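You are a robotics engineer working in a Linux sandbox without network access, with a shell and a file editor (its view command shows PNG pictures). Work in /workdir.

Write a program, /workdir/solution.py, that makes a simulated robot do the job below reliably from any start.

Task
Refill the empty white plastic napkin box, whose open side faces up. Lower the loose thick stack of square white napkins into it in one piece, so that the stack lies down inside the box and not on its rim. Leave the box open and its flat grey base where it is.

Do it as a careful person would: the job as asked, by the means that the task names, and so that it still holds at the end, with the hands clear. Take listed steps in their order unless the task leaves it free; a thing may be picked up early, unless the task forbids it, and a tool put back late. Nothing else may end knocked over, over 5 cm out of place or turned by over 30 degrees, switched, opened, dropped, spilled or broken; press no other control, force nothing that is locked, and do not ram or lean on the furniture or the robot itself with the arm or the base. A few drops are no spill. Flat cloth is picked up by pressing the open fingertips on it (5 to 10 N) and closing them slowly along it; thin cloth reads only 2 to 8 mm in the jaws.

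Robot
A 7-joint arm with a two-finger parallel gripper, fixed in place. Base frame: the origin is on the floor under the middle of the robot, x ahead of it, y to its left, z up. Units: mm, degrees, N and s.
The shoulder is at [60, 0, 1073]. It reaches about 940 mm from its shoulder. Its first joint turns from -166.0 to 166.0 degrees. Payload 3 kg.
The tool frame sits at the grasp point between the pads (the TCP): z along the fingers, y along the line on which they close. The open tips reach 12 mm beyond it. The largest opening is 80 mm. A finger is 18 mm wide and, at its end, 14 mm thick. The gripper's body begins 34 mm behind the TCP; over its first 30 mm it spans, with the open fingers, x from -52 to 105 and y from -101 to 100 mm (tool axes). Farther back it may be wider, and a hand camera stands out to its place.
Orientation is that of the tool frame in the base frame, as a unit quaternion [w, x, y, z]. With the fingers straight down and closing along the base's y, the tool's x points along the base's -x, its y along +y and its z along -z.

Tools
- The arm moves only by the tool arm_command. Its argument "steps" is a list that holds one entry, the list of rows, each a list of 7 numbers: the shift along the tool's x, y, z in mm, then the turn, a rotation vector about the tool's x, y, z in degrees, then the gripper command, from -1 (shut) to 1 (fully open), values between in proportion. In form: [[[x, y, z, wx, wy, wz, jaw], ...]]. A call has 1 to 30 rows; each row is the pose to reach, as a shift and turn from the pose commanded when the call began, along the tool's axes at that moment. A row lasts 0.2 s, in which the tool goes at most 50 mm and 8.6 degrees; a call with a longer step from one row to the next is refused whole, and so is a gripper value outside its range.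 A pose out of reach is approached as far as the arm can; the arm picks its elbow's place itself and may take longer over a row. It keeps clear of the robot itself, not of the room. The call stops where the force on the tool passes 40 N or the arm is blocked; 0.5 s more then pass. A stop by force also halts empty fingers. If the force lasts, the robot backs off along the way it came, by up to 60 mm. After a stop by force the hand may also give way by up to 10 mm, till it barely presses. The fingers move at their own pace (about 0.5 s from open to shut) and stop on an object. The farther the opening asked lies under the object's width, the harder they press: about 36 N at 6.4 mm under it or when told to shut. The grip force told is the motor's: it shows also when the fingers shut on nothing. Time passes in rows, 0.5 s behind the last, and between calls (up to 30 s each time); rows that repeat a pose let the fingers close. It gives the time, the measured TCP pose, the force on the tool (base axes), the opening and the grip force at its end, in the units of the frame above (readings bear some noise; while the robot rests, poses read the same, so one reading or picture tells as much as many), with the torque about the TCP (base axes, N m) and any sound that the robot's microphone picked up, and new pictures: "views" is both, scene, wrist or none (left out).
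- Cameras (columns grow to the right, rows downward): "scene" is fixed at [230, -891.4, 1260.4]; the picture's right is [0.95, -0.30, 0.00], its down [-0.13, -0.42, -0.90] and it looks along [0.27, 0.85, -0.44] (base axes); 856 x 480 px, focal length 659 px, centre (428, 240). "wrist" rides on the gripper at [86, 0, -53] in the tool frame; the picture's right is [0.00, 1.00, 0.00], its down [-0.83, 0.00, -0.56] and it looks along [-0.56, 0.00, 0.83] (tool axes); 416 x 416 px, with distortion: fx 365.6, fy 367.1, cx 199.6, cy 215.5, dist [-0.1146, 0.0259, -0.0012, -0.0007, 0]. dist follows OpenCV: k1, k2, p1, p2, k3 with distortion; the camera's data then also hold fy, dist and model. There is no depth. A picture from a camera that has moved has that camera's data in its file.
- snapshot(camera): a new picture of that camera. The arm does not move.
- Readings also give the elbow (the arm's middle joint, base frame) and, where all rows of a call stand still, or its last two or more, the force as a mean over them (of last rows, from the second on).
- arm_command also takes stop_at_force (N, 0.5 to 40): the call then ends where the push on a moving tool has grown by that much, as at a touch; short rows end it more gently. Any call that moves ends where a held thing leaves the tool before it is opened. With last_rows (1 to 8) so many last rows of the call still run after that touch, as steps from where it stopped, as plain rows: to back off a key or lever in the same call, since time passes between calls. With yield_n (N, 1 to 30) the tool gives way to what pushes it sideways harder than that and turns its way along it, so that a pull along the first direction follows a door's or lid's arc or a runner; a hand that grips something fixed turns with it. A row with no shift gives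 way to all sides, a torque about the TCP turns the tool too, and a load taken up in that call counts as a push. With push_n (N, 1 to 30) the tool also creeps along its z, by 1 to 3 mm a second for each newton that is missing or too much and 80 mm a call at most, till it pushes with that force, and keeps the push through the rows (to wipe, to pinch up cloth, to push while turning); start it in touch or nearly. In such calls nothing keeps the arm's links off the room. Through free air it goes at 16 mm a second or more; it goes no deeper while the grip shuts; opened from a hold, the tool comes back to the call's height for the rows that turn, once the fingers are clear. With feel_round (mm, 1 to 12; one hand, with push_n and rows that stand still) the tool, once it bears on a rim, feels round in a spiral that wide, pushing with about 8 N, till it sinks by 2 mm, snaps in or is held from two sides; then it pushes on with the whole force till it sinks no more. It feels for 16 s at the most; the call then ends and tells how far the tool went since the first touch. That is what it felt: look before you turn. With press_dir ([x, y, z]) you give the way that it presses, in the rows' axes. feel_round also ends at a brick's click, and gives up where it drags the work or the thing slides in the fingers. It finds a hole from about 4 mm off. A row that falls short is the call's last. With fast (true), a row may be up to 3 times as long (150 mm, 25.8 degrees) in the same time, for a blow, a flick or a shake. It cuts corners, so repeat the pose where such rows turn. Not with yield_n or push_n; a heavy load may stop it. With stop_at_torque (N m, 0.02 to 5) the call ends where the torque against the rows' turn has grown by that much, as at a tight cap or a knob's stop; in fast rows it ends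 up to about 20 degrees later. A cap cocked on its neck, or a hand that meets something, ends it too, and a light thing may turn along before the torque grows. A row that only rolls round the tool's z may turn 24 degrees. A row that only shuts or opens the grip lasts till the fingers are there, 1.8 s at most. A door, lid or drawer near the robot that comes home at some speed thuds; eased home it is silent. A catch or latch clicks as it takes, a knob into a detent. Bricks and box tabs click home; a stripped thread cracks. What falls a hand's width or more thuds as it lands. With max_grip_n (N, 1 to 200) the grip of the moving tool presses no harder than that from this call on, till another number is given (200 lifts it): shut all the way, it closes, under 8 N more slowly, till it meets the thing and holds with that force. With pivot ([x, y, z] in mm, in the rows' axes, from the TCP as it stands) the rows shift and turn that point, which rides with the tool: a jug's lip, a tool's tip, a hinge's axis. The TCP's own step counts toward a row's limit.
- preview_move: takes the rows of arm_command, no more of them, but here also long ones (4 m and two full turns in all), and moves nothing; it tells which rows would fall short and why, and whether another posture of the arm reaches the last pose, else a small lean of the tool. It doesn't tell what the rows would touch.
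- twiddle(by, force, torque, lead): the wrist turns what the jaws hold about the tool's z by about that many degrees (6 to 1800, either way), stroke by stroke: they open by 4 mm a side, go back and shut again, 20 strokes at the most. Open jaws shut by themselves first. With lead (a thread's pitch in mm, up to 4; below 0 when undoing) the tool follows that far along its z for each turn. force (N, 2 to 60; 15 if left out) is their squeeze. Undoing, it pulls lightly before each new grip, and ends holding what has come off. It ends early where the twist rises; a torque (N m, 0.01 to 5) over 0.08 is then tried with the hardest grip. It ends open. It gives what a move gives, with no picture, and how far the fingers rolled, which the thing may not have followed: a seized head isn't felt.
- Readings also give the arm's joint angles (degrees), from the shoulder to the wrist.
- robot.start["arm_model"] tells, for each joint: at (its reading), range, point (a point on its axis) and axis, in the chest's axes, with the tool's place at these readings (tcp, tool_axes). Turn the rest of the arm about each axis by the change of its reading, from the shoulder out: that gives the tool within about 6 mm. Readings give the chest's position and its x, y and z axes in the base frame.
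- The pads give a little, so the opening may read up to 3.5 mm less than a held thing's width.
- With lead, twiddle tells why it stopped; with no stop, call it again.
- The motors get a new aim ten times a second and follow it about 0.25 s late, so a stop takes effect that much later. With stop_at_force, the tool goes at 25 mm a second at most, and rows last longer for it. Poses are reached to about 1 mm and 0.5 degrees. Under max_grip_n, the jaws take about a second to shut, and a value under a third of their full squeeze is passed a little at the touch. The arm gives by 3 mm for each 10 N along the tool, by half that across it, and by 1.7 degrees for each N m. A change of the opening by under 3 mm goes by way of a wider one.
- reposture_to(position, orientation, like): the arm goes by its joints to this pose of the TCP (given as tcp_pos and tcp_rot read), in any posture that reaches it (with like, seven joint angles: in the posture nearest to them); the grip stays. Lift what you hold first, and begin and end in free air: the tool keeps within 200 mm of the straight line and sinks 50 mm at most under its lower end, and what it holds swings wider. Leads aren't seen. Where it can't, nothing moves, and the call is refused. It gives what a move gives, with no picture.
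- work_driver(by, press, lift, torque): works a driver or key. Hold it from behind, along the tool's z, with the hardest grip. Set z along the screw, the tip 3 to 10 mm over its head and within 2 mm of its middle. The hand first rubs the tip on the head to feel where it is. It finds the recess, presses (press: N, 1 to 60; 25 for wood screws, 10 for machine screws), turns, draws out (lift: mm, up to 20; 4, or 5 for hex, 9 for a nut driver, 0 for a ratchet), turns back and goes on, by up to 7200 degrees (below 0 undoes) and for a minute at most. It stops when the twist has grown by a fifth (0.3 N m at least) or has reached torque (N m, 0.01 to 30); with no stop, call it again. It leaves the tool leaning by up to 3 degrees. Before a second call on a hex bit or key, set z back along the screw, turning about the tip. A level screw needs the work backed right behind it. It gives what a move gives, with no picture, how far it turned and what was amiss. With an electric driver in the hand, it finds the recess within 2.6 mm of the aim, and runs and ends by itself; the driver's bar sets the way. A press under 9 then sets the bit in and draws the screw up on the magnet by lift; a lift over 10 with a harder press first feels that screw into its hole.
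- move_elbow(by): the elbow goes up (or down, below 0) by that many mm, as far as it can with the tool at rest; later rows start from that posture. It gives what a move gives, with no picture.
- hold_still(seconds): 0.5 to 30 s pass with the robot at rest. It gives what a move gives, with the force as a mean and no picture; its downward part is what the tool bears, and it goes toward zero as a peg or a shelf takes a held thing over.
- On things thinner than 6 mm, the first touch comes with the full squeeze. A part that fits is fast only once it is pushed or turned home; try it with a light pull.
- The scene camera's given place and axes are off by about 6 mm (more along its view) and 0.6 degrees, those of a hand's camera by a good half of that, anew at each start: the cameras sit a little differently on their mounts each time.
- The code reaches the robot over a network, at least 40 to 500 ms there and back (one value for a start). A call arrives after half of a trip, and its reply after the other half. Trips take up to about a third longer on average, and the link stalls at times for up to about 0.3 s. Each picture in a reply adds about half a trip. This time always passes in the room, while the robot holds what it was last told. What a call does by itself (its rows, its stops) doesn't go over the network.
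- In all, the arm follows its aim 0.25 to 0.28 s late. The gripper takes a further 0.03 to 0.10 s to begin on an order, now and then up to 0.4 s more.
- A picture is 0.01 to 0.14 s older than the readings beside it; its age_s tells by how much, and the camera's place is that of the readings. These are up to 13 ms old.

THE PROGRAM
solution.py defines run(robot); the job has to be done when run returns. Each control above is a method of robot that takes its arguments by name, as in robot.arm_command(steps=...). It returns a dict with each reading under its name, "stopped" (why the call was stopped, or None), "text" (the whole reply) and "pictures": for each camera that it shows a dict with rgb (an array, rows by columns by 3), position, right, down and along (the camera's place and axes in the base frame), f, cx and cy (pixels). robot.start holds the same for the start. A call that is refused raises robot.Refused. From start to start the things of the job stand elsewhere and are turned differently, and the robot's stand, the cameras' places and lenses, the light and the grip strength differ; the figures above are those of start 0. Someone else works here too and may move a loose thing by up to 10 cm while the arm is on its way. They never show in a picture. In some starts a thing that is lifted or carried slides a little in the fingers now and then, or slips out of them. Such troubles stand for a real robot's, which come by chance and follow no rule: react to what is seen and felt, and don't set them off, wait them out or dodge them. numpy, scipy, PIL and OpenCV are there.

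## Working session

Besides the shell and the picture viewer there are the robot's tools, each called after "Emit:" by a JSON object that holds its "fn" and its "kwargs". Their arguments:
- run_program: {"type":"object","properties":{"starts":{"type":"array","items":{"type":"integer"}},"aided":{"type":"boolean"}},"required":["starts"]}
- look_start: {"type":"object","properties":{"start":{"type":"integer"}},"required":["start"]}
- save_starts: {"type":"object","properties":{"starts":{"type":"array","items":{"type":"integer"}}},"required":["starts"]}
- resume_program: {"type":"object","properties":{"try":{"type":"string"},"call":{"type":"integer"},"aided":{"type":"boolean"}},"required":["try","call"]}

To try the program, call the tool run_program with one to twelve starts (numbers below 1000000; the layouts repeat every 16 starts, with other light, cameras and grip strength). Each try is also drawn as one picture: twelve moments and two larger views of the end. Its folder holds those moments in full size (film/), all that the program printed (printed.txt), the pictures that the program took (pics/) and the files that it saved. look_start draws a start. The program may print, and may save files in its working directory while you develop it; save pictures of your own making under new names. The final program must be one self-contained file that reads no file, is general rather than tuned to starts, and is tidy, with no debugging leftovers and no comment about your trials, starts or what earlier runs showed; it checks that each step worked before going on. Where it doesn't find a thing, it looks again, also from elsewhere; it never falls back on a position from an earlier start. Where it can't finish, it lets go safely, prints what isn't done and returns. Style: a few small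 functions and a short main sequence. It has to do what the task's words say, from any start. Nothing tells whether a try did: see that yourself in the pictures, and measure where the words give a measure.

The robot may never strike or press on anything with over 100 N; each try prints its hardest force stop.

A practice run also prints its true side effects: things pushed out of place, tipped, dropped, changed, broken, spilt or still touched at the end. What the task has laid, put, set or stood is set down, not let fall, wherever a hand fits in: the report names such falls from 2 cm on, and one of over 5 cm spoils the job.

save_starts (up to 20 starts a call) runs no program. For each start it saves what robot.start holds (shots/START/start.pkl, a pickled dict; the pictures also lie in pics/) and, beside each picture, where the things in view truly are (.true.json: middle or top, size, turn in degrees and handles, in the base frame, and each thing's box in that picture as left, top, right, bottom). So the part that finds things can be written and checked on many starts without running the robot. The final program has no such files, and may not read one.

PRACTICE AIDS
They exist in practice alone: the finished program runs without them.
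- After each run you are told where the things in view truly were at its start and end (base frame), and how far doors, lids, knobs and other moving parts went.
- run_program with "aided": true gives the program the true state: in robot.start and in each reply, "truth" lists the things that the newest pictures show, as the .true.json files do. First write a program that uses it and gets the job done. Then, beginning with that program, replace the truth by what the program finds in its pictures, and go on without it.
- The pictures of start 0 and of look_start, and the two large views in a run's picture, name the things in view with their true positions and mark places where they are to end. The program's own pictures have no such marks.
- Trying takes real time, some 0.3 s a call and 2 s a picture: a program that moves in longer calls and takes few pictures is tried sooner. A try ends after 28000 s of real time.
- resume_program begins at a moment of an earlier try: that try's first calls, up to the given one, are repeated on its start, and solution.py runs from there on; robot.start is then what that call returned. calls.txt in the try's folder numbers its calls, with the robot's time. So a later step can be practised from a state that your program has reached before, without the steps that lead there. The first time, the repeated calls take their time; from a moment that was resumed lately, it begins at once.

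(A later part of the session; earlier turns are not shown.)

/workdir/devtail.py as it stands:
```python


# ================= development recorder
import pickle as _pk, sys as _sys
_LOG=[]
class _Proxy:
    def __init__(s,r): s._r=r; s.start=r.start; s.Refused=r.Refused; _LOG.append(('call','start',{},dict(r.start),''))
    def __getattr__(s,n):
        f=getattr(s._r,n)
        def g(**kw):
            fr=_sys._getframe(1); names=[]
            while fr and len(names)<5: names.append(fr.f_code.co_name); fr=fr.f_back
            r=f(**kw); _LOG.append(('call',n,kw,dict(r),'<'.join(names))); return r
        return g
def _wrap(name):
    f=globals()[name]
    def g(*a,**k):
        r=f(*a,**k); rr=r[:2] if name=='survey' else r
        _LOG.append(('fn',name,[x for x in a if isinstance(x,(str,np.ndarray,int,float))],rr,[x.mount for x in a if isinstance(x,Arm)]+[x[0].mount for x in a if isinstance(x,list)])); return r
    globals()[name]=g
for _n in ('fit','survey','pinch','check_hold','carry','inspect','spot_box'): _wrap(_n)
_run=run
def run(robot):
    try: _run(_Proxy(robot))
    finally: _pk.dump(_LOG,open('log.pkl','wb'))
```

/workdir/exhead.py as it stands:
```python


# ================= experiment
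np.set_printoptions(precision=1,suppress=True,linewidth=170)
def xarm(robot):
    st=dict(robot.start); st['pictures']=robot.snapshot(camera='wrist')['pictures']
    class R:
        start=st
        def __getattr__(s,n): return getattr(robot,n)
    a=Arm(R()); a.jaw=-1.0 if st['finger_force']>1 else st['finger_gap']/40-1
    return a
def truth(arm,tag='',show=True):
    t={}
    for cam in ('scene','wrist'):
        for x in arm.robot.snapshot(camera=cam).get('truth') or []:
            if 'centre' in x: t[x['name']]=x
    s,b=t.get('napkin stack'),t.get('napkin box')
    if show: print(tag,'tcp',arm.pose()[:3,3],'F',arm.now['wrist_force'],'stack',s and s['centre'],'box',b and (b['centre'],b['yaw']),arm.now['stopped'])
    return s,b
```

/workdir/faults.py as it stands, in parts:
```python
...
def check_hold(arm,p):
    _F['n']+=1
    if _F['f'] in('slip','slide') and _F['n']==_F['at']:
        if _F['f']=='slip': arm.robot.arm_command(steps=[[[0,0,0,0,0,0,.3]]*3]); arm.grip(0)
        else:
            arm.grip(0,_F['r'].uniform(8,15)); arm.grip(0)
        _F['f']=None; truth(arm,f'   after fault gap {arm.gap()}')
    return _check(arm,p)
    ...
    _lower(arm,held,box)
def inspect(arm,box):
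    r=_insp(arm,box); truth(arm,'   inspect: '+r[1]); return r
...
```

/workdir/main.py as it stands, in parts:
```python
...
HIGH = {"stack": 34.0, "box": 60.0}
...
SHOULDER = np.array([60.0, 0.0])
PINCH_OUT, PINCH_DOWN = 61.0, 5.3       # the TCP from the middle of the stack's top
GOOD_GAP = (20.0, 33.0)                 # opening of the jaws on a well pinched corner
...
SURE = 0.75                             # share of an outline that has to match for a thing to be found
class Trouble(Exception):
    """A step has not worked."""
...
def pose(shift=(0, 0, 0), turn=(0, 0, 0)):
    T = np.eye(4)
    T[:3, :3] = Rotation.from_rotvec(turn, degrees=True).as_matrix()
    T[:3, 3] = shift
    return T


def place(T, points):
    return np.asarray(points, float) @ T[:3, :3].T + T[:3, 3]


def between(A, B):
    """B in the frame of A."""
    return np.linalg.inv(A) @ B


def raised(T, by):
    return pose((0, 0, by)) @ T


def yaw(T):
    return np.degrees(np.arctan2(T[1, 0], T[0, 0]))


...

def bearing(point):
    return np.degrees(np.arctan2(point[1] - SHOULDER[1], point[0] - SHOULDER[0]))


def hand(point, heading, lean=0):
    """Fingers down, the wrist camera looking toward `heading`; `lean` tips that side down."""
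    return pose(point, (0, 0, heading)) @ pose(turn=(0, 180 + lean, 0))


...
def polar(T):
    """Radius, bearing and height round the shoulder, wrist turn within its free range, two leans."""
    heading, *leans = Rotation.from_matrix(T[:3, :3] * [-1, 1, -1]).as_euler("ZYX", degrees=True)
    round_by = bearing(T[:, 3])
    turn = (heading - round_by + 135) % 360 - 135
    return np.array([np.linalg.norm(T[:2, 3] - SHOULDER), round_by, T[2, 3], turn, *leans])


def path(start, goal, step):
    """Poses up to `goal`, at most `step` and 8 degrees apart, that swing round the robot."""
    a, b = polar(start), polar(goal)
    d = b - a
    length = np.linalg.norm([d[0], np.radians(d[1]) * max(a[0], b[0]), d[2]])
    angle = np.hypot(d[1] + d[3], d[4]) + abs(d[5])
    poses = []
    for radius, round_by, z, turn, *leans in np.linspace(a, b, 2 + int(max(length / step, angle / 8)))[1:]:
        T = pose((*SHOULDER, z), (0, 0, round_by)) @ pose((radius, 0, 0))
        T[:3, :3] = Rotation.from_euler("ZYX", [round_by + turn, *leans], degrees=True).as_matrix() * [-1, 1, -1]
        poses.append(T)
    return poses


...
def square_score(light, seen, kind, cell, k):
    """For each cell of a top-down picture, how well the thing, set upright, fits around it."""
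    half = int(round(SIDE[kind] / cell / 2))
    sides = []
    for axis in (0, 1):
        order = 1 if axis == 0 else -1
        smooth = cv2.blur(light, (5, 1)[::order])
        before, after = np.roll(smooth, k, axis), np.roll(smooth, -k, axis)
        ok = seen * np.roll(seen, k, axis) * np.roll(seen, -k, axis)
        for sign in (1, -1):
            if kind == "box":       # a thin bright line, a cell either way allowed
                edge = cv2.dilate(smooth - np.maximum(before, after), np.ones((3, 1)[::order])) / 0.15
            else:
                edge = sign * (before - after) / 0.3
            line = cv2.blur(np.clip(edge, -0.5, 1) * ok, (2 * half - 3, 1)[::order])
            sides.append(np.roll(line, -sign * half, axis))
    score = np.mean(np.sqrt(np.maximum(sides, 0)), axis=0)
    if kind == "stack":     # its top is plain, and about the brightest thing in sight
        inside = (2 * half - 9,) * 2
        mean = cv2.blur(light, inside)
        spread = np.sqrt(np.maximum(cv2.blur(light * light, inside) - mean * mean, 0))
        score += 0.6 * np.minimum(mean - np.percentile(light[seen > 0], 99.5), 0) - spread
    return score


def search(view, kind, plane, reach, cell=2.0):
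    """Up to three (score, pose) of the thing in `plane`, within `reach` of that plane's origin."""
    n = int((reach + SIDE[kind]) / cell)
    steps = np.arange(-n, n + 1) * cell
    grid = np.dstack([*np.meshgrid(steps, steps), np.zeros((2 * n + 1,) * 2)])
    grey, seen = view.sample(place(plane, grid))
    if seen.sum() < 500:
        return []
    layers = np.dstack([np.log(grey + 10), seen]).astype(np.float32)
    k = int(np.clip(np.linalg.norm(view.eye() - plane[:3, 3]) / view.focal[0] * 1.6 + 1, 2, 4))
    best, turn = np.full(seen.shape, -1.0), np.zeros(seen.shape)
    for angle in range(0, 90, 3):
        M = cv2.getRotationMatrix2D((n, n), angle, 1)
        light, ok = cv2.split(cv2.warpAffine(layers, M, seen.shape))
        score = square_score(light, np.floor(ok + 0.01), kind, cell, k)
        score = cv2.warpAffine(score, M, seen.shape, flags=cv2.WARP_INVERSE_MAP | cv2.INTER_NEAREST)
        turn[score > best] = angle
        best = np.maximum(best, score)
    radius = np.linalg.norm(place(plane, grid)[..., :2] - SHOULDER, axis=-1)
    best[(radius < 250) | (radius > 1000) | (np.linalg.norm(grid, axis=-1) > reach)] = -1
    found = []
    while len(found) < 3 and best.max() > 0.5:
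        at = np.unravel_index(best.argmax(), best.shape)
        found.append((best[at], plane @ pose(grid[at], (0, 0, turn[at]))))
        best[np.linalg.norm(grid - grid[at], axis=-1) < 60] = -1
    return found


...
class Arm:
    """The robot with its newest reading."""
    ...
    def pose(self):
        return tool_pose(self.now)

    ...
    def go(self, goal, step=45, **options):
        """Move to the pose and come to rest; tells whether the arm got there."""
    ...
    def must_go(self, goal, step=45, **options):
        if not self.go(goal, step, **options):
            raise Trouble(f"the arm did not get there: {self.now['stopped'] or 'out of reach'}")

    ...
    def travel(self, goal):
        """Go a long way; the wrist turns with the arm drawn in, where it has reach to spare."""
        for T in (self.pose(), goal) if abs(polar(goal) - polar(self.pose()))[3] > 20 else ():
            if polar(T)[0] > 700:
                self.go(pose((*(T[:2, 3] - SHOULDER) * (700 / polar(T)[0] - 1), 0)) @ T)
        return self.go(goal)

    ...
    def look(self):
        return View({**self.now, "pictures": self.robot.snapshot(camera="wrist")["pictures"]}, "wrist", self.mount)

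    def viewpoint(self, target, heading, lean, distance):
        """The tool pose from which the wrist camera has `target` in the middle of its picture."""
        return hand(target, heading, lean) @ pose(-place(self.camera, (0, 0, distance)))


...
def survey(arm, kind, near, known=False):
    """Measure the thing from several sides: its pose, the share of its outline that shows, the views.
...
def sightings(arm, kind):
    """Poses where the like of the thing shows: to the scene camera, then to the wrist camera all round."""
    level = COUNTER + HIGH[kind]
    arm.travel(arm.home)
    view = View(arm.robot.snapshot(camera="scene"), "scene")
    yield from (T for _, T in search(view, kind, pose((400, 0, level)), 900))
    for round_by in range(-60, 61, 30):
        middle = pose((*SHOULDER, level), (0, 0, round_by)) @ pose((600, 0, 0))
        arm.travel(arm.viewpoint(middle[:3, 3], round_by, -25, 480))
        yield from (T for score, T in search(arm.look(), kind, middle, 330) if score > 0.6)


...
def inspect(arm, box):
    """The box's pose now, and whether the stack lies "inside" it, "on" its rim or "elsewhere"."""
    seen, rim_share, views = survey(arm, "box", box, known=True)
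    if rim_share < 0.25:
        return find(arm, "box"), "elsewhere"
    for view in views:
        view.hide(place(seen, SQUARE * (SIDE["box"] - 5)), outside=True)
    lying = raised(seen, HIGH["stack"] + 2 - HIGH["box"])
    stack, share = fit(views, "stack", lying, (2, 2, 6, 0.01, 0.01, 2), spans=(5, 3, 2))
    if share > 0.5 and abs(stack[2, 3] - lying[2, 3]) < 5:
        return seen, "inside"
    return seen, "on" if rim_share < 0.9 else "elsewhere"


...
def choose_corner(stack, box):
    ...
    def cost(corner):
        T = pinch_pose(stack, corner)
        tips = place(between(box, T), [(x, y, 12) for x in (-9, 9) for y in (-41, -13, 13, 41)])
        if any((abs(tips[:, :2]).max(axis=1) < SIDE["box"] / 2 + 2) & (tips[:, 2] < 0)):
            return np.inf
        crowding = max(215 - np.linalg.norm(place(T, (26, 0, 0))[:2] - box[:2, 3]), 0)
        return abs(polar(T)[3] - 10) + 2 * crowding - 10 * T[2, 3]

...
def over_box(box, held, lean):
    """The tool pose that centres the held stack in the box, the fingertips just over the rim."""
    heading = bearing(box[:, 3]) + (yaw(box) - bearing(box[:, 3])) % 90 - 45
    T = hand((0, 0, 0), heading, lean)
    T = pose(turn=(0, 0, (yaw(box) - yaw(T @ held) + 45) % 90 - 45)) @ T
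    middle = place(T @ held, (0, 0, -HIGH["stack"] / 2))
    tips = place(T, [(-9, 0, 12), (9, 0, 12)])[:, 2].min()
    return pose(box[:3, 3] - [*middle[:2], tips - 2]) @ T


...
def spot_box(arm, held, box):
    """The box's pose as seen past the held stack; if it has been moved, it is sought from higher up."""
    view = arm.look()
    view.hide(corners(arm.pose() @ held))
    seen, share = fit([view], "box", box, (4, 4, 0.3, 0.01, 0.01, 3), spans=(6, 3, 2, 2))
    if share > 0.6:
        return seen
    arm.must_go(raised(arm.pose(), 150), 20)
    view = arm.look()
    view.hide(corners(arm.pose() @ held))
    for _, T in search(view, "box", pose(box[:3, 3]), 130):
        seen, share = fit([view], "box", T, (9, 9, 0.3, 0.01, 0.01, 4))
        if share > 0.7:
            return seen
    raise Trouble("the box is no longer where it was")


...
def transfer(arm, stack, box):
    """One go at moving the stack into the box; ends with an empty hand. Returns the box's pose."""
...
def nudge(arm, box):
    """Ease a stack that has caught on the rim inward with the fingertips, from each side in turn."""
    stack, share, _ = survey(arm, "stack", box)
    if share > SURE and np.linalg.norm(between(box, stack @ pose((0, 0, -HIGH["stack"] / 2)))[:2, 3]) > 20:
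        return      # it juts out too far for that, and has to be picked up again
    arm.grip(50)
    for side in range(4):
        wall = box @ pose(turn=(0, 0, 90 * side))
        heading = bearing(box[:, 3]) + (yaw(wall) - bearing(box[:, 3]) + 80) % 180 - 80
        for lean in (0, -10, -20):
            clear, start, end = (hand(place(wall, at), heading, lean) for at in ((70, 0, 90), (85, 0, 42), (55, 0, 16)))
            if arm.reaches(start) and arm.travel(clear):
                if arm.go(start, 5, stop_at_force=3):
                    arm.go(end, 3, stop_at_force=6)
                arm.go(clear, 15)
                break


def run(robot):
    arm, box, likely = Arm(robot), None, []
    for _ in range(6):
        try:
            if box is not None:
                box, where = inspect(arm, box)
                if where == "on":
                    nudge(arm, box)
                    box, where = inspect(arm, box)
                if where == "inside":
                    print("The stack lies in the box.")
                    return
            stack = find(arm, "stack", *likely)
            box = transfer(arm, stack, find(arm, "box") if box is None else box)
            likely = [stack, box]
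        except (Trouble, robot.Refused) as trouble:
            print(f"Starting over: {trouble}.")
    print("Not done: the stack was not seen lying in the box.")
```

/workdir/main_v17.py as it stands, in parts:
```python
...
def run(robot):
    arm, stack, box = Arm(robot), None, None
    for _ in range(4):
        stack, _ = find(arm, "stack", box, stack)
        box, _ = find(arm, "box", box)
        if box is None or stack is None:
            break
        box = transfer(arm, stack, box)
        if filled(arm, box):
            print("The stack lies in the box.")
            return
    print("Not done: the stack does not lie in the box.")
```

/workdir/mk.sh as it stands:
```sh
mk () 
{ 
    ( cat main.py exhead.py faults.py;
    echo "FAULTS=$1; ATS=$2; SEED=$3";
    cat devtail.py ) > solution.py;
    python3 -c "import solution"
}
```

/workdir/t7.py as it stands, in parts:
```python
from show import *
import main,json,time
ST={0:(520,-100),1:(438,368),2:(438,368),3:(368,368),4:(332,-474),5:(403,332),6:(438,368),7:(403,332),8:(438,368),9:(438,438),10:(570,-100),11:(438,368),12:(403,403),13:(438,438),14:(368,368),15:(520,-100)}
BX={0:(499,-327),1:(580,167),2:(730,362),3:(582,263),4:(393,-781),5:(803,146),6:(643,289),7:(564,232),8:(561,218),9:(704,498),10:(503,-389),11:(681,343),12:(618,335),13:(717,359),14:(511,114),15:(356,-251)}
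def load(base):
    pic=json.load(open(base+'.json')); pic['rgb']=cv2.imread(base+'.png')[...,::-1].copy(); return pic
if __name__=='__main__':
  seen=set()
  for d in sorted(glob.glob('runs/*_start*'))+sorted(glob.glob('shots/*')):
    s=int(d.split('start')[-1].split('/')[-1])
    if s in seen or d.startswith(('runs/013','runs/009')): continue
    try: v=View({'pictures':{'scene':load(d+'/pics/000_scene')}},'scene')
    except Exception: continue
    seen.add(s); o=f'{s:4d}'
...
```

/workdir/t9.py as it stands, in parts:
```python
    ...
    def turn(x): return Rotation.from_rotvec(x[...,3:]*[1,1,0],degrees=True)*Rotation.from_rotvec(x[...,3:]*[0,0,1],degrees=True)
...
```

View /tmp/m.png

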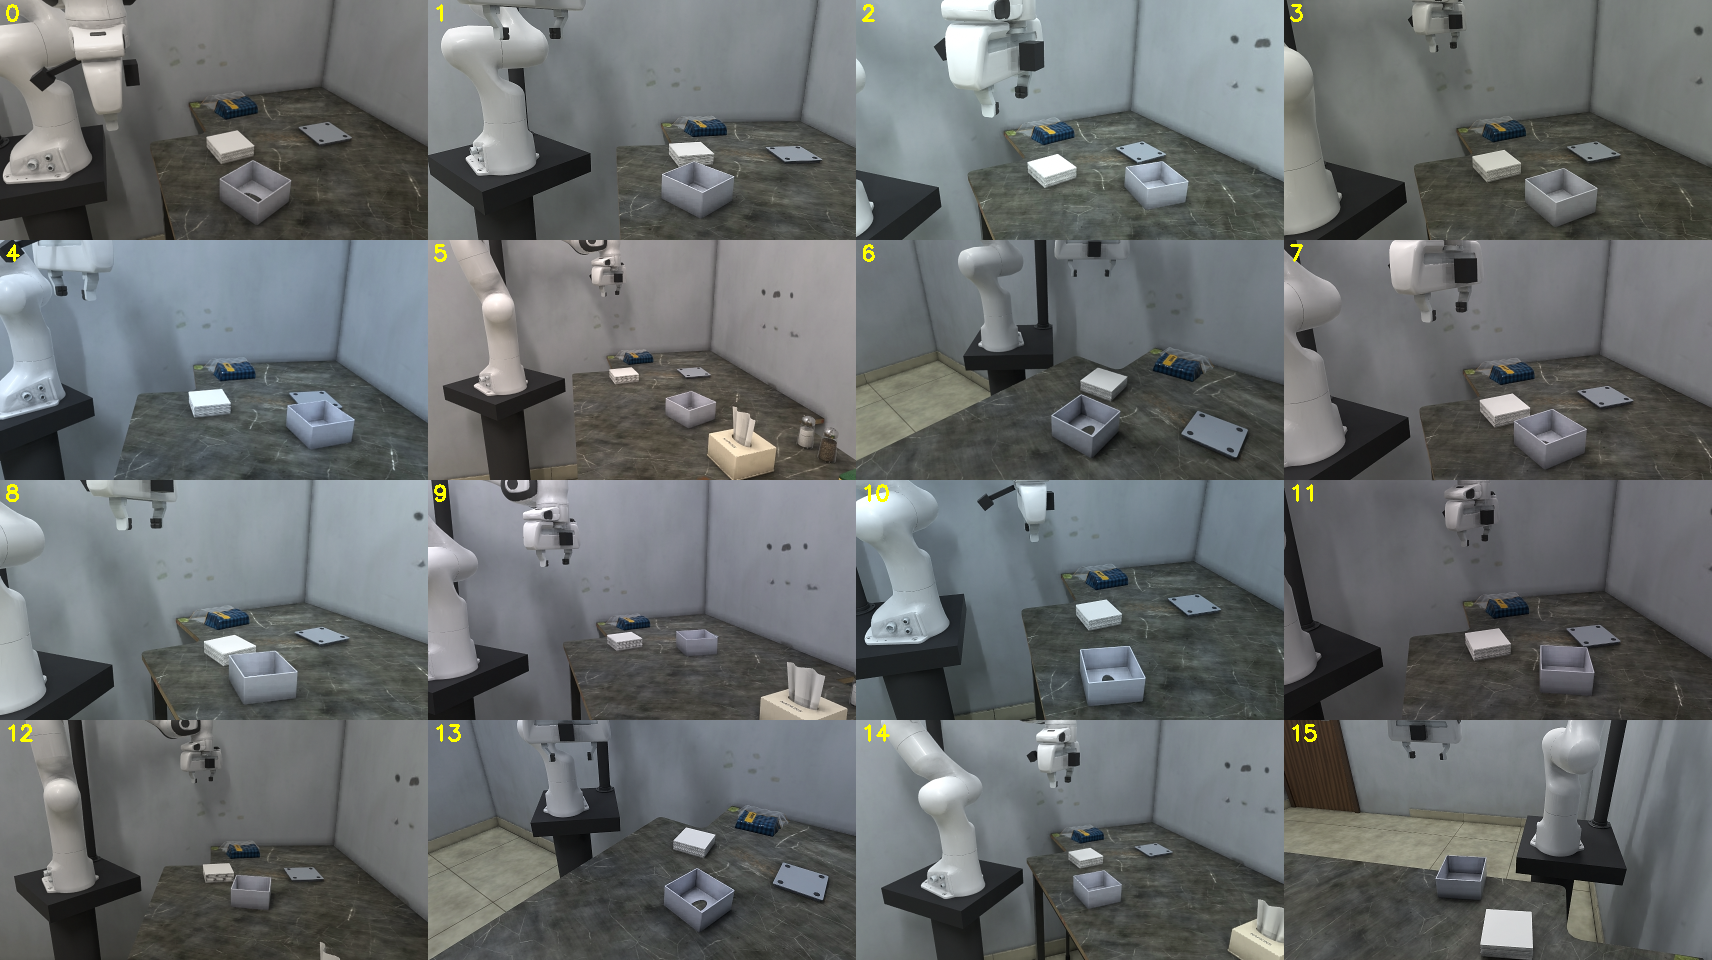

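```bash
cd /workdir && python3 - <<'E'
s=open('main.py').read()
def rep(a,b):
    global s
    assert s.count(a)==1,(s.count(a),a); s=s.replace(a,b)
rep('''def path(start, goal, step):''','''def within(T, near, far=np.inf):
    """T shifted along its bearing so that its radius lies between `near` and `far`."""
    radius = polar(T)[0]
    return pose((*(T[:2, 3] - SHOULDER) * (np.clip(radius, near, far) / radius - 1), 0)) @ T


def path(start, goal, step):''')
rep('''def bearing(point):''','''def apart(A, B):
    return np.linalg.norm(A[:2, 3] - B[:2, 3])


def bearing(point):''')
rep('''                self.go(pose((*(T[:2, 3] - SHOULDER) * (700 / polar(T)[0] - 1), 0)) @ T)''','''                self.go(within(T, 0, 700))''')
rep('''        return hand(target, heading, lean) @ pose(-place(self.camera, (0, 0, distance)))''','''        return within(hand(target, heading, lean) @ pose(-place(self.camera, (0, 0, distance))), NEAREST)''')
rep('''PINCH_OUT, PINCH_DOWN''' + ''' = 61.0''','''NEAREST = 350.0                         # with the hand nearer to it, the elbow swings out behind
PINCH_OUT, PINCH_DOWN = 61.0''')
rep('''0.6 * np.minimum(mean - np.percentile(light[seen > 0], 99.5), 0) - spread''','''0.6 * np.minimum(mean, 0) - spread''')
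rep('''    layers = np.dstack([np.log(grey + 10), seen]).astype(np.float32)''','''    layers = np.dstack([np.log((grey + 10) / np.percentile(grey[seen] + 10, 99.5)), seen]).astype(np.float32)''')
rep('''    best[(radius < 250) | (radius > 1000)''','''    best[(radius < 300) | (radius > 1000)''')
rep('''    """Up to three (score, pose) of the thing in `plane`, within `reach` of that plane's origin."""''','''    """Up to three (score, pose) of the thing in `plane`, within `reach` of that plane's origin.

    Of its four like poses, the one is given whose x points 0 to 90 degrees left of its bearing."""''')
rep('''        found.append((best[at], plane @ pose(grid[at], (0, 0, turn[at]))))''','''        T = plane @ pose(grid[at], (0, 0, turn[at]))
        found.append((best[at], T @ pose(turn=(0, 0, -90 * ((yaw(T) - bearing(T[:, 3])) // 90)))))''')
rep('''    heading = bearing(box[:, 3]) + (yaw(box) - bearing(box[:, 3])) % 90 - 45
    T = hand((0, 0, 0), heading, lean)''','''    T = hand((0, 0, 0), yaw(box) - 45, lean)''')
a=s.index('    for round_by in range(-60, 61, 30):'); b=s.index('def inspect(')
s=s[:a]+'''    lookout = within(arm.home, 480)[:3, 3]
    for heading in bearing(lookout) + np.array([80, 40, 0, -40, -80]):
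        arm.travel(hand(lookout, heading, -15))
        ahead = pose((*lookout[:2], level), (0, 0, heading)) @ pose((300, 0, 0))
        yield from (T for score, T in search(arm.look(), kind, ahead, 400) if score > 0.65)


def find(arm, kind, *likely):
    """The thing's pose, from a survey of the `likely` poses or of wherever it is sighted."""
    for near in chain((T for T in likely if T is not None), sightings(arm, kind)):
        T, share, views = survey(arm, kind, near)
        if share > SURE:
            arm.mount = views[0].mount
            return T
    raise Trouble(f"the {kind} is not in sight")


'''+s[b:]
rep('''    if rim_share < 0.25:
        return find(arm, "box"), "elsewhere"
''','''    if rim_share < 0.2:
        return box, "on"
''')
rep('''    arm.must_go(raised(arm.pose(), 150), 20)''','''    arm.must_go(within(raised(arm.pose(), 130), NEAREST + 30), 20)''')
rep('''np.linalg.norm(between(box, stack @ pose((0, 0, -HIGH["stack"] / 2)))[:2, 3]) > 20''','''apart(box, stack @ pose((0, 0, -HIGH["stack"] / 2))) > 20''')
rep('''np.linalg.norm(place(T, (26, 0, 0))[:2] - box[:2, 3])''','''apart(T @ pose((26, 0, 0)), box)''')
rep('''    arm, box, likely = Arm(robot), None, []''','''    arm, stack, box = Arm(robot), None, None''')
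rep('''            stack = find(arm, "stack", *likely)
            box = transfer(arm, stack, find(arm, "box") if box is None else box)
            likely = [stack, box]
''','''            stack = find(arm, "stack", stack, box)
            if box is None or apart(stack, box) > 140:
                box = find(arm, "box", box)
            box = transfer(arm, stack, box)
''')
open('main.py','w').write(s)
E
OMP_NUM_THREADS=1 python3 t14.py > /tmp/o.txt; awk -F'|' '{print $2}' /tmp/o.txt | awk '{print $1}' | sort | head -5;  awk -F'|' '{print $3}' /tmp/o.txt | awk '{print $1}' | sort | head -5; awk -F'|' '{split($2,a," "); split($3,b," "); if (a[1] !~ /\*/ || b[1] !~ /\*/) print}' /tmp/o.txt
cat >> faults.py <<'E'
_search=search
def search(view,kind,plane,reach):
    if BLIND and view.grey.shape[1]>500: return []
    r=_search(view,kind,plane,reach)
    if reach==400: print('   lookout',kind,[(round(float(s),2),T[:2,3].round()) for s,T in r])
    return r
BLIND=False
E
source mk.sh; mk "['slip','slip','slide']" "[1,2,2,3,3,4]; BLIND=True" 1
```

```text
0.83*
0.88*
0.92*
0.92*
0.92*
0.67*
0.71*
0.72*
0.74*
0.75*
```

Emit:
{"fn": "run_program", "kwargs": {"starts": [0,1,2,3,4,5,6,7,9,10,13,15], "aided": true}}

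```text
start 0: the program ran to its end; ended at 80 s after 69 calls; force stops 0; side effects: none; picture: runs/020_start0/film.png
truly, at the start (base frame, mm): napkin stack middle [520.0, -100.0, 767.0]; napkin box top [499.0, -327.0, 753.0], turned -65.0 degrees; napkin box middle [499.0, -327.0, 780.0], turned -65.0 degrees
truly, at the end (base frame, mm): napkin stack middle [498.0, -328.0, 769.0]; napkin box top [499.0, -327.0, 753.0], turned -65.0 degrees; napkin box middle [499.0, -327.0, 780.0], turned -65.0 degrees
FAULT slip 4
   lookout stack [(0.91, array([ 519., -115.])), (0.58, array([ 780., -138.]))]
   lookout box [(0.85, array([ 497., -326.]))]
   after fault gap 0.0 tcp [ 439.1 -305.8  869.3] F [0.2, -0.1, -0.1] stack [498.0, -328.0, 769.0] box ([499.0, -327.0, 780.0], -65.0) None
Starting over: the stack has slipped in the fingers.
   inspect: inside tcp [ 496.9 -344.2  982. ] F [-0.3, 1.1, 0.5] stack [498.0, -328.0, 769.0] box ([499.0, -327.0, 780.0], -65.0) None
The stack lies in the box.

start 1: the program ran to its end; ended at 76 s after 67 calls; force stops 0; side effects: none; picture: runs/020_start1/film.png
truly, at the start (base frame, mm): napkin stack middle [438.0, 368.0, 767.0]
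truly, at the end (base frame, mm): napkin stack middle [582.0, 169.0, 769.0]; napkin box top [580.0, 167.0, 753.0], turned -98.0 degrees; napkin box middle [580.0, 167.0, 780.0], turned -98.0 degrees
FAULT slip 4
   lookout stack [(0.88, array([435., 358.]))]
   lookout box [(0.82, array([580., 166.]))]
   after fault gap 0.2 tcp [531.7 129.7 868.5] F [-0.4, 0.1, 0.1] stack [582.0, 169.0, 769.0] box ([580.0, 167.0, 780.0], -98.0) None
Starting over: the stack has slipped in the fingers.
   inspect: inside tcp [590.4 158.2 981.5] F [-0.4, 0.1, 0.4] stack [582.0, 169.0, 769.0] box ([580.0, 167.0, 780.0], -98.0) None
The stack lies in the box.

start 2: the program ran to its end; ended at 197 s after 130 calls; force stops 0; side effects: none; picture: runs/020_start2/film.png
truly, at the start (base frame, mm): napkin stack middle [438.0, 368.0, 767.0]
truly, at the end (base frame, mm): napkin stack middle [732.0, 365.0, 769.0]; napkin box top [734.0, 364.0, 753.0], turned -144.0 degrees; napkin box middle [734.0, 364.0, 780.0], turned -144.0 degrees; napkin box base middle [666.0, 596.0, 757.0], turned -43.0 degrees
FAULT slip 2
   lookout stack [(1.0, array([443., 362.])), (0.63, array([662., 547.]))]
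   lookout box [(0.77, array([729., 361.]))]
   after fault gap 0.1 tcp [552.9 345.5 868.6] F [0.0, 0.7, 0.7] stack [597.0, 398.0, 767.0] box ([730.0, 362.0, 780.0], -144.0) None
Starting over: the stack has slipped in the fingers.
   inspect: elsewhere tcp [687.9 311.3 937.7] F [0.0, -0.1, 0.0] stack [597.0, 398.0, 767.0] box ([730.0, 362.0, 780.0], -144.0) None
   lookout stack [(0.99, array([594., 398.])), (0.66, array([658., 554.]))]
   inspect: inside tcp [689.3 312.1 937.9] F [0.3, -0.9, 0.2] stack [732.0, 365.0, 769.0] box ([734.0, 364.0, 780.0], -144.0) None
The stack lies in the box.

start 3: the program ran to its end; ended at 126 s after 97 calls; force stops 0; side effects: none; picture: runs/020_start3/film.png
truly, at the start (base frame, mm): napkin stack middle [368.0, 368.0, 767.0]; napkin wrapper middle [247.0, 655.0, 769.0]
truly, at the end (base frame, mm): napkin stack middle [578.0, 262.0, 769.0]; napkin box top [581.0, 263.0, 753.0], turned 54.0 degrees; napkin box middle [581.0, 263.0, 780.0], turned 54.0 degrees; napkin box base middle [596.0, 596.0, 757.0], turned -43.0 degrees
FAULT slide 1
   lookout stack []
   lookout stack []
   lookout stack [(0.58, array([569., 576.]))]
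   lookout stack [(0.94, array([367., 371.])), (0.55, array([561., 584.]))]
   lookout box [(0.6, array([214., 614.]))]
   lookout box [(0.77, array([240., 645.])), (0.62, array([308., 591.])), (0.55, array([192., 586.]))]
   lookout box [(0.7, array([235., 644.])), (0.64, array([300., 591.])), (0.56, array([179., 581.]))]
   lookout box [(0.61, array([294., 597.]))]
   lookout box [(0.92, array([580., 263.]))]
   after fault gap 25.7 tcp [307.5 361.4 808.5] F [0.2, -0.3, 0.0] stack [369.0, 368.0, 791.0] box ([582.0, 263.0, 780.0], 55.0) None
   inspect: inside tcp [593.8 254.9 981.7] F [0.2, 0.3, -0.4] stack [578.0, 262.0, 769.0] box ([581.0, 263.0, 780.0], 54.0) None
The stack lies in the box.

start 4: the program ran to its end; ended at 164 s after 141 calls; force stops 0; side effects: none; picture: runs/020_start4/film.png
truly, at the start (base frame, mm): napkin stack middle [332.0, -474.0, 767.0]
truly, at the end (base frame, mm): napkin stack middle [392.0, -776.0, 769.0]; napkin box top [393.0, -778.0, 753.0], turned 146.0 degrees; napkin box middle [393.0, -778.0, 780.0], turned 146.0 degrees; napkin box base middle [561.0, -702.0, 757.0], turned -133.0 degrees
FAULT slip 2
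   lookout stack [(1.0, array([ 328., -477.])), (0.61, array([ 524., -689.]))]
   lookout box [(0.82, array([ 391., -781.])), (0.57, array([ 526., -415.]))]
   after fault gap 0.0 tcp [ 336.2 -449.6  868.9] F [-0.2, -0.2, -0.3] stack [346.0, -517.0, 767.0] box ([393.0, -781.0, 780.0], 146.0) None
Starting over: the stack has slipped in the fingers.
   inspect: elsewhere tcp [ 346.  -733.5  937.1] F [0.4, 0.5, 0.3] stack [346.0, -517.0, 767.0] box ([393.0, -781.0, 780.0], 146.0) None
   inspect: inside tcp [ 349.3 -730.   937. ] F [0.7, -0.8, 0.8] stack [392.0, -776.0, 769.0] box ([393.0, -778.0, 780.0], 146.0) None
The stack lies in the box.

start 5: the program ran to its end; ended at 292 s after 168 calls; force stops 0; side effects: none; picture: runs/020_start5/film.png
truly, at the start (base frame, mm): napkin stack middle [403.0, 332.0, 767.0]; napkin wrapper middle [283.0, 619.0, 769.0]
truly, at the end (base frame, mm): napkin stack middle [803.0, 146.0, 769.0]; napkin box top [804.0, 146.0, 753.0], turned 160.0 degrees; napkin box middle [804.0, 146.0, 780.0], turned 160.0 degrees; standing paper napkin middle [1018.0, -29.0, 840.0]; full napkin box middle [1018.0, -28.0, 785.0], turned -37.0 degrees; full napkin box base middle [1018.0, -28.0, 757.0], turned -37.0 degrees; salt shaker middle [1146.0, 156.0, 794.0], turned -45.0 degrees
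FAULT slip 2
   lookout stack []
   lookout stack []
   lookout stack [(0.82, array([613., 545.]))]
   lookout stack [(0.85, array([410., 330.])), (0.7, array([611., 548.]))]
   lookout box [(0.73, array([285., 608.])), (0.57, array([334., 516.])), (0.57, array([245., 563.]))]
   lookout box [(0.74, array([281., 607.])), (0.6, array([352., 547.])), (0.58, array([230., 547.]))]
   lookout box [(0.76, array([286., 601.])), (0.62, array([341., 555.])), (0.54, array([251., 552.]))]
   lookout box [(0.59, array([561., 364.]))]
   lookout box [(0.96, array([806., 143.])), (0.59, array([561., 374.]))]
   after fault gap 0.4 tcp [424.5 270.9 871. ] F [1.0, 0.7, -0.6] stack [420.0, 347.0, 767.0] box ([803.0, 146.0, 780.0], 157.0) None
Starting over: the stack has slipped in the fingers.
   inspect: elsewhere tcp [746.  109.4 938.7] F [-0.3, -0.1, -0.1] stack [420.0, 347.0, 767.0] box ([803.0, 146.0, 780.0], 157.0) None
   inspect: inside tcp [747.3 110.6 938.6] F [0.2, -0.1, 0.0] stack [803.0, 146.0, 769.0] box ([804.0, 146.0, 780.0], 160.0) None
The stack lies in the box.

start 6: the program ran to its end; ended at 120 s after 96 calls; force stops 0; side effects: none; picture: runs/020_start6/film.png
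truly, at the start (base frame, mm): napkin stack middle [438.0, 368.0, 767.0]; napkin box top [643.0, 289.0, 753.0], turned 138.0 degrees; napkin box middle [643.0, 289.0, 780.0], turned 138.0 degrees
truly, at the end (base frame, mm): napkin stack middle [641.0, 290.0, 769.0]; napkin box top [643.0, 290.0, 753.0], turned 137.0 degrees; napkin box middle [643.0, 290.0, 780.0], turned 137.0 degrees; napkin box base middle [666.0, 596.0, 757.0], turned -43.0 degrees
FAULT slide 2
   lookout stack []
   lookout stack [(0.58, array([439., 368.]))]
   lookout stack [(0.63, array([441., 366.])), (0.6, array([642., 576.]))]
   lookout stack [(0.78, array([438., 367.])), (0.56, array([638., 582.]))]
   lookout box [(0.77, array([320., 634.])), (0.61, array([395., 576.])), (0.53, array([305., 570.]))]
   lookout box [(0.68, array([299., 613.])), (0.61, array([390., 571.])), (0.57, array([338., 663.]))]
   lookout box [(0.61, array([386., 573.]))]
   lookout box [(0.92, array([642., 288.]))]
   after fault gap 25.2 tcp [462.1 343.9 868.1] F [-0.4, -0.1, 0.3] stack [523.0, 349.0, 848.0] box ([643.0, 289.0, 780.0], 138.0) None
   inspect: inside tcp [656.4 280.4 982. ] F [-0.6, 0.1, -0.4] stack [641.0, 290.0, 769.0] box ([643.0, 290.0, 780.0], 137.0) None
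The stack lies in the box.

start 7: the program ran to its end; ended at 75 s after 66 calls; force stops 0; side effects: none; picture: runs/020_start7/film.png
truly, at the start (base frame, mm): napkin stack middle [403.0, 332.0, 767.0]; napkin box top [564.0, 232.0, 753.0], turned -32.0 degrees; napkin box middle [564.0, 232.0, 780.0], turned -32.0 degrees
truly, at the end (base frame, mm): napkin stack middle [567.0, 232.0, 769.0]; napkin box top [564.0, 232.0, 753.0], turned -32.0 degrees; napkin box middle [564.0, 232.0, 780.0], turned -32.0 degrees; napkin box base middle [631.0, 560.0, 757.0], turned -43.0 degrees
FAULT slip 3
   lookout stack [(0.98, array([406., 324.])), (0.57, array([628., 521.]))]
   lookout box [(0.91, array([563., 232.])), (0.52, array([318., 517.]))]
   after fault gap 0.0 tcp [504.8 217.6 868.7] F [0.3, 0.3, -0.3] stack [567.0, 232.0, 769.0] box ([564.0, 232.0, 780.0], -32.0) None
Starting over: the stack has slipped in the fingers.
   inspect: inside tcp [574.1 227.5 980.5] F [-0.3, 0.3, -0.4] stack [567.0, 232.0, 769.0] box ([564.0, 232.0, 780.0], -32.0) None
The stack lies in the box.

start 9: the program ran to its end; ended at 89 s after 70 calls; force stops 0; side effects: none; picture: runs/020_start9/film.png
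truly, at the start (base frame, mm): napkin stack middle [438.0, 438.0, 767.0]
truly, at the end (base frame, mm): napkin stack middle [701.0, 498.0, 769.0]; napkin box top [704.0, 498.0, 753.0], turned -142.0 degrees; napkin box middle [704.0, 498.0, 780.0], turned -142.0 degrees; napkin box base middle [666.0, 666.0, 757.0], turned -43.0 degrees
FAULT slip 3
   lookout stack [(0.98, array([448., 427.])), (0.53, array([668., 616.]))]
   lookout box [(0.56, array([703., 492.]))]
   lookout box [(0.71, array([705., 494.])), (0.51, array([605., 440.]))]
   after fault gap 0.0 tcp [695.4 435.8 870.5] F [0.4, -0.2, 0.0] stack [701.0, 498.0, 769.0] box ([704.0, 498.0, 780.0], -142.0) None
Starting over: the stack has slipped in the fingers.
   inspect: inside tcp [669.8 440.5 937. ] F [-0.1, 0.0, -0.1] stack [701.0, 498.0, 769.0] box ([704.0, 498.0, 780.0], -142.0) None
The stack lies in the box.

start 10: the program ran to its end; ended at 172 s after 135 calls; force stops 0; side effects: none; picture: runs/020_start10/film.png
truly, at the start (base frame, mm): napkin stack middle [570.0, -100.0, 767.0]; napkin box top [503.0, -389.0, 753.0], turned 83.0 degrees; napkin box middle [503.0, -389.0, 780.0], turned 83.0 degrees
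truly, at the end (base frame, mm): napkin stack middle [503.0, -386.0, 769.0]; napkin box top [503.0, -388.0, 753.0], turned 83.0 degrees; napkin box middle [503.0, -388.0, 780.0], turned 83.0 degrees
FAULT slip 2
   lookout stack [(0.98, array([ 567., -102.])), (0.56, array([ 853., -114.]))]
   lookout box [(0.65, array([641., 106.])), (0.55, array([692., 154.])), (0.53, array([ 682., -244.]))]
   lookout box [(0.54, array([ 677., -234.]))]
   lookout box [(0.95, array([ 505., -386.])), (0.62, array([ 614., -407.])), (0.56, array([ 680., -222.]))]
   after fault gap 0.0 tcp [525.1 -95.9 868.4] F [0.0, -0.2, -0.9] stack [576.0, -138.0, 767.0] box ([503.0, -389.0, 780.0], 83.0) None
Starting over: the stack has slipped in the fingers.
   inspect: elsewhere tcp [ 501.9 -405.3  982.4] F [-0.7, -0.3, 0.5] stack [576.0, -138.0, 767.0] box ([503.0, -389.0, 780.0], 83.0) None
   inspect: inside tcp [ 501.2 -402.1  982. ] F [0.0, 0.5, 0.3] stack [503.0, -386.0, 769.0] box ([503.0, -388.0, 780.0], 83.0) None
The stack lies in the box.

start 13: the program ran to its end; ended at 87 s after 79 calls; force stops 0; side effects: none; picture: runs/020_start13/film.png
truly, at the start (base frame, mm): napkin stack middle [438.0, 438.0, 767.0]; napkin box top [717.0, 359.0, 753.0], turned -59.0 degrees
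truly, at the end (base frame, mm): napkin stack middle [720.0, 359.0, 769.0]; napkin box top [720.0, 359.0, 753.0], turned -56.0 degrees; napkin box middle [720.0, 359.0, 780.0], turned -56.0 degrees; napkin box base middle [666.0, 666.0, 757.0], turned -43.0 degrees
FAULT slide 4
   lookout stack [(0.97, array([443., 440.])), (0.61, array([658., 628.]))]
   lookout box [(0.78, array([717., 357.]))]
   after fault gap 26.6 tcp [656.8 374.7 870.4] F [-0.1, 0.5, -0.8] stack [717.0, 360.0, 850.0] box ([717.0, 359.0, 780.0], -59.0) None
   inspect: inside tcp [678.  306.5 938.8] F [-1.2, 0.1, -0.7] stack [720.0, 359.0, 769.0] box ([720.0, 359.0, 780.0], -56.0) None
The stack lies in the box.

start 15: the program ran to its end; ended at 93 s after 76 calls; force stops 0; side effects: none; picture: runs/020_start15/film.png
truly, at the start (base frame, mm): napkin stack middle [520.0, -100.0, 767.0]; napkin box top [356.0, -251.0, 753.0], turned -84.0 degrees; napkin box middle [356.0, -251.0, 780.0], turned -84.0 degrees
truly, at the end (base frame, mm): napkin stack middle [353.0, -249.0, 769.0]; napkin box top [355.0, -250.0, 753.0], turned -84.0 degrees; napkin box middle [355.0, -250.0, 780.0], turned -84.0 degrees
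FAULT slide 4
   lookout stack [(0.83, array([ 522., -103.])), (0.57, array([ 799., -121.]))]
   lookout box [(0.88, array([ 356., -251.])), (0.52, array([ 596., -266.]))]
   after fault gap 26.2 tcp [ 306.5 -210.4  869.7] F [0.2, -0.2, 0.4] stack [354.0, -250.0, 852.0] box ([356.0, -251.0, 780.0], -84.0) None
   inspect: inside tcp [ 352.9 -267.9  981.9] F [-0.1, 0.3, 0.3] stack [353.0, -249.0, 769.0] box ([355.0, -250.0, 780.0], -84.0) None
The stack lies in the box.
```

```bash
cd /workdir && sed -i "s/uniform(8,15)/uniform(3,7)/" faults.py && source mk.sh; mk "['slide']" "[1,2,2,3,3,4]" 2
```

```text
(no output)
```

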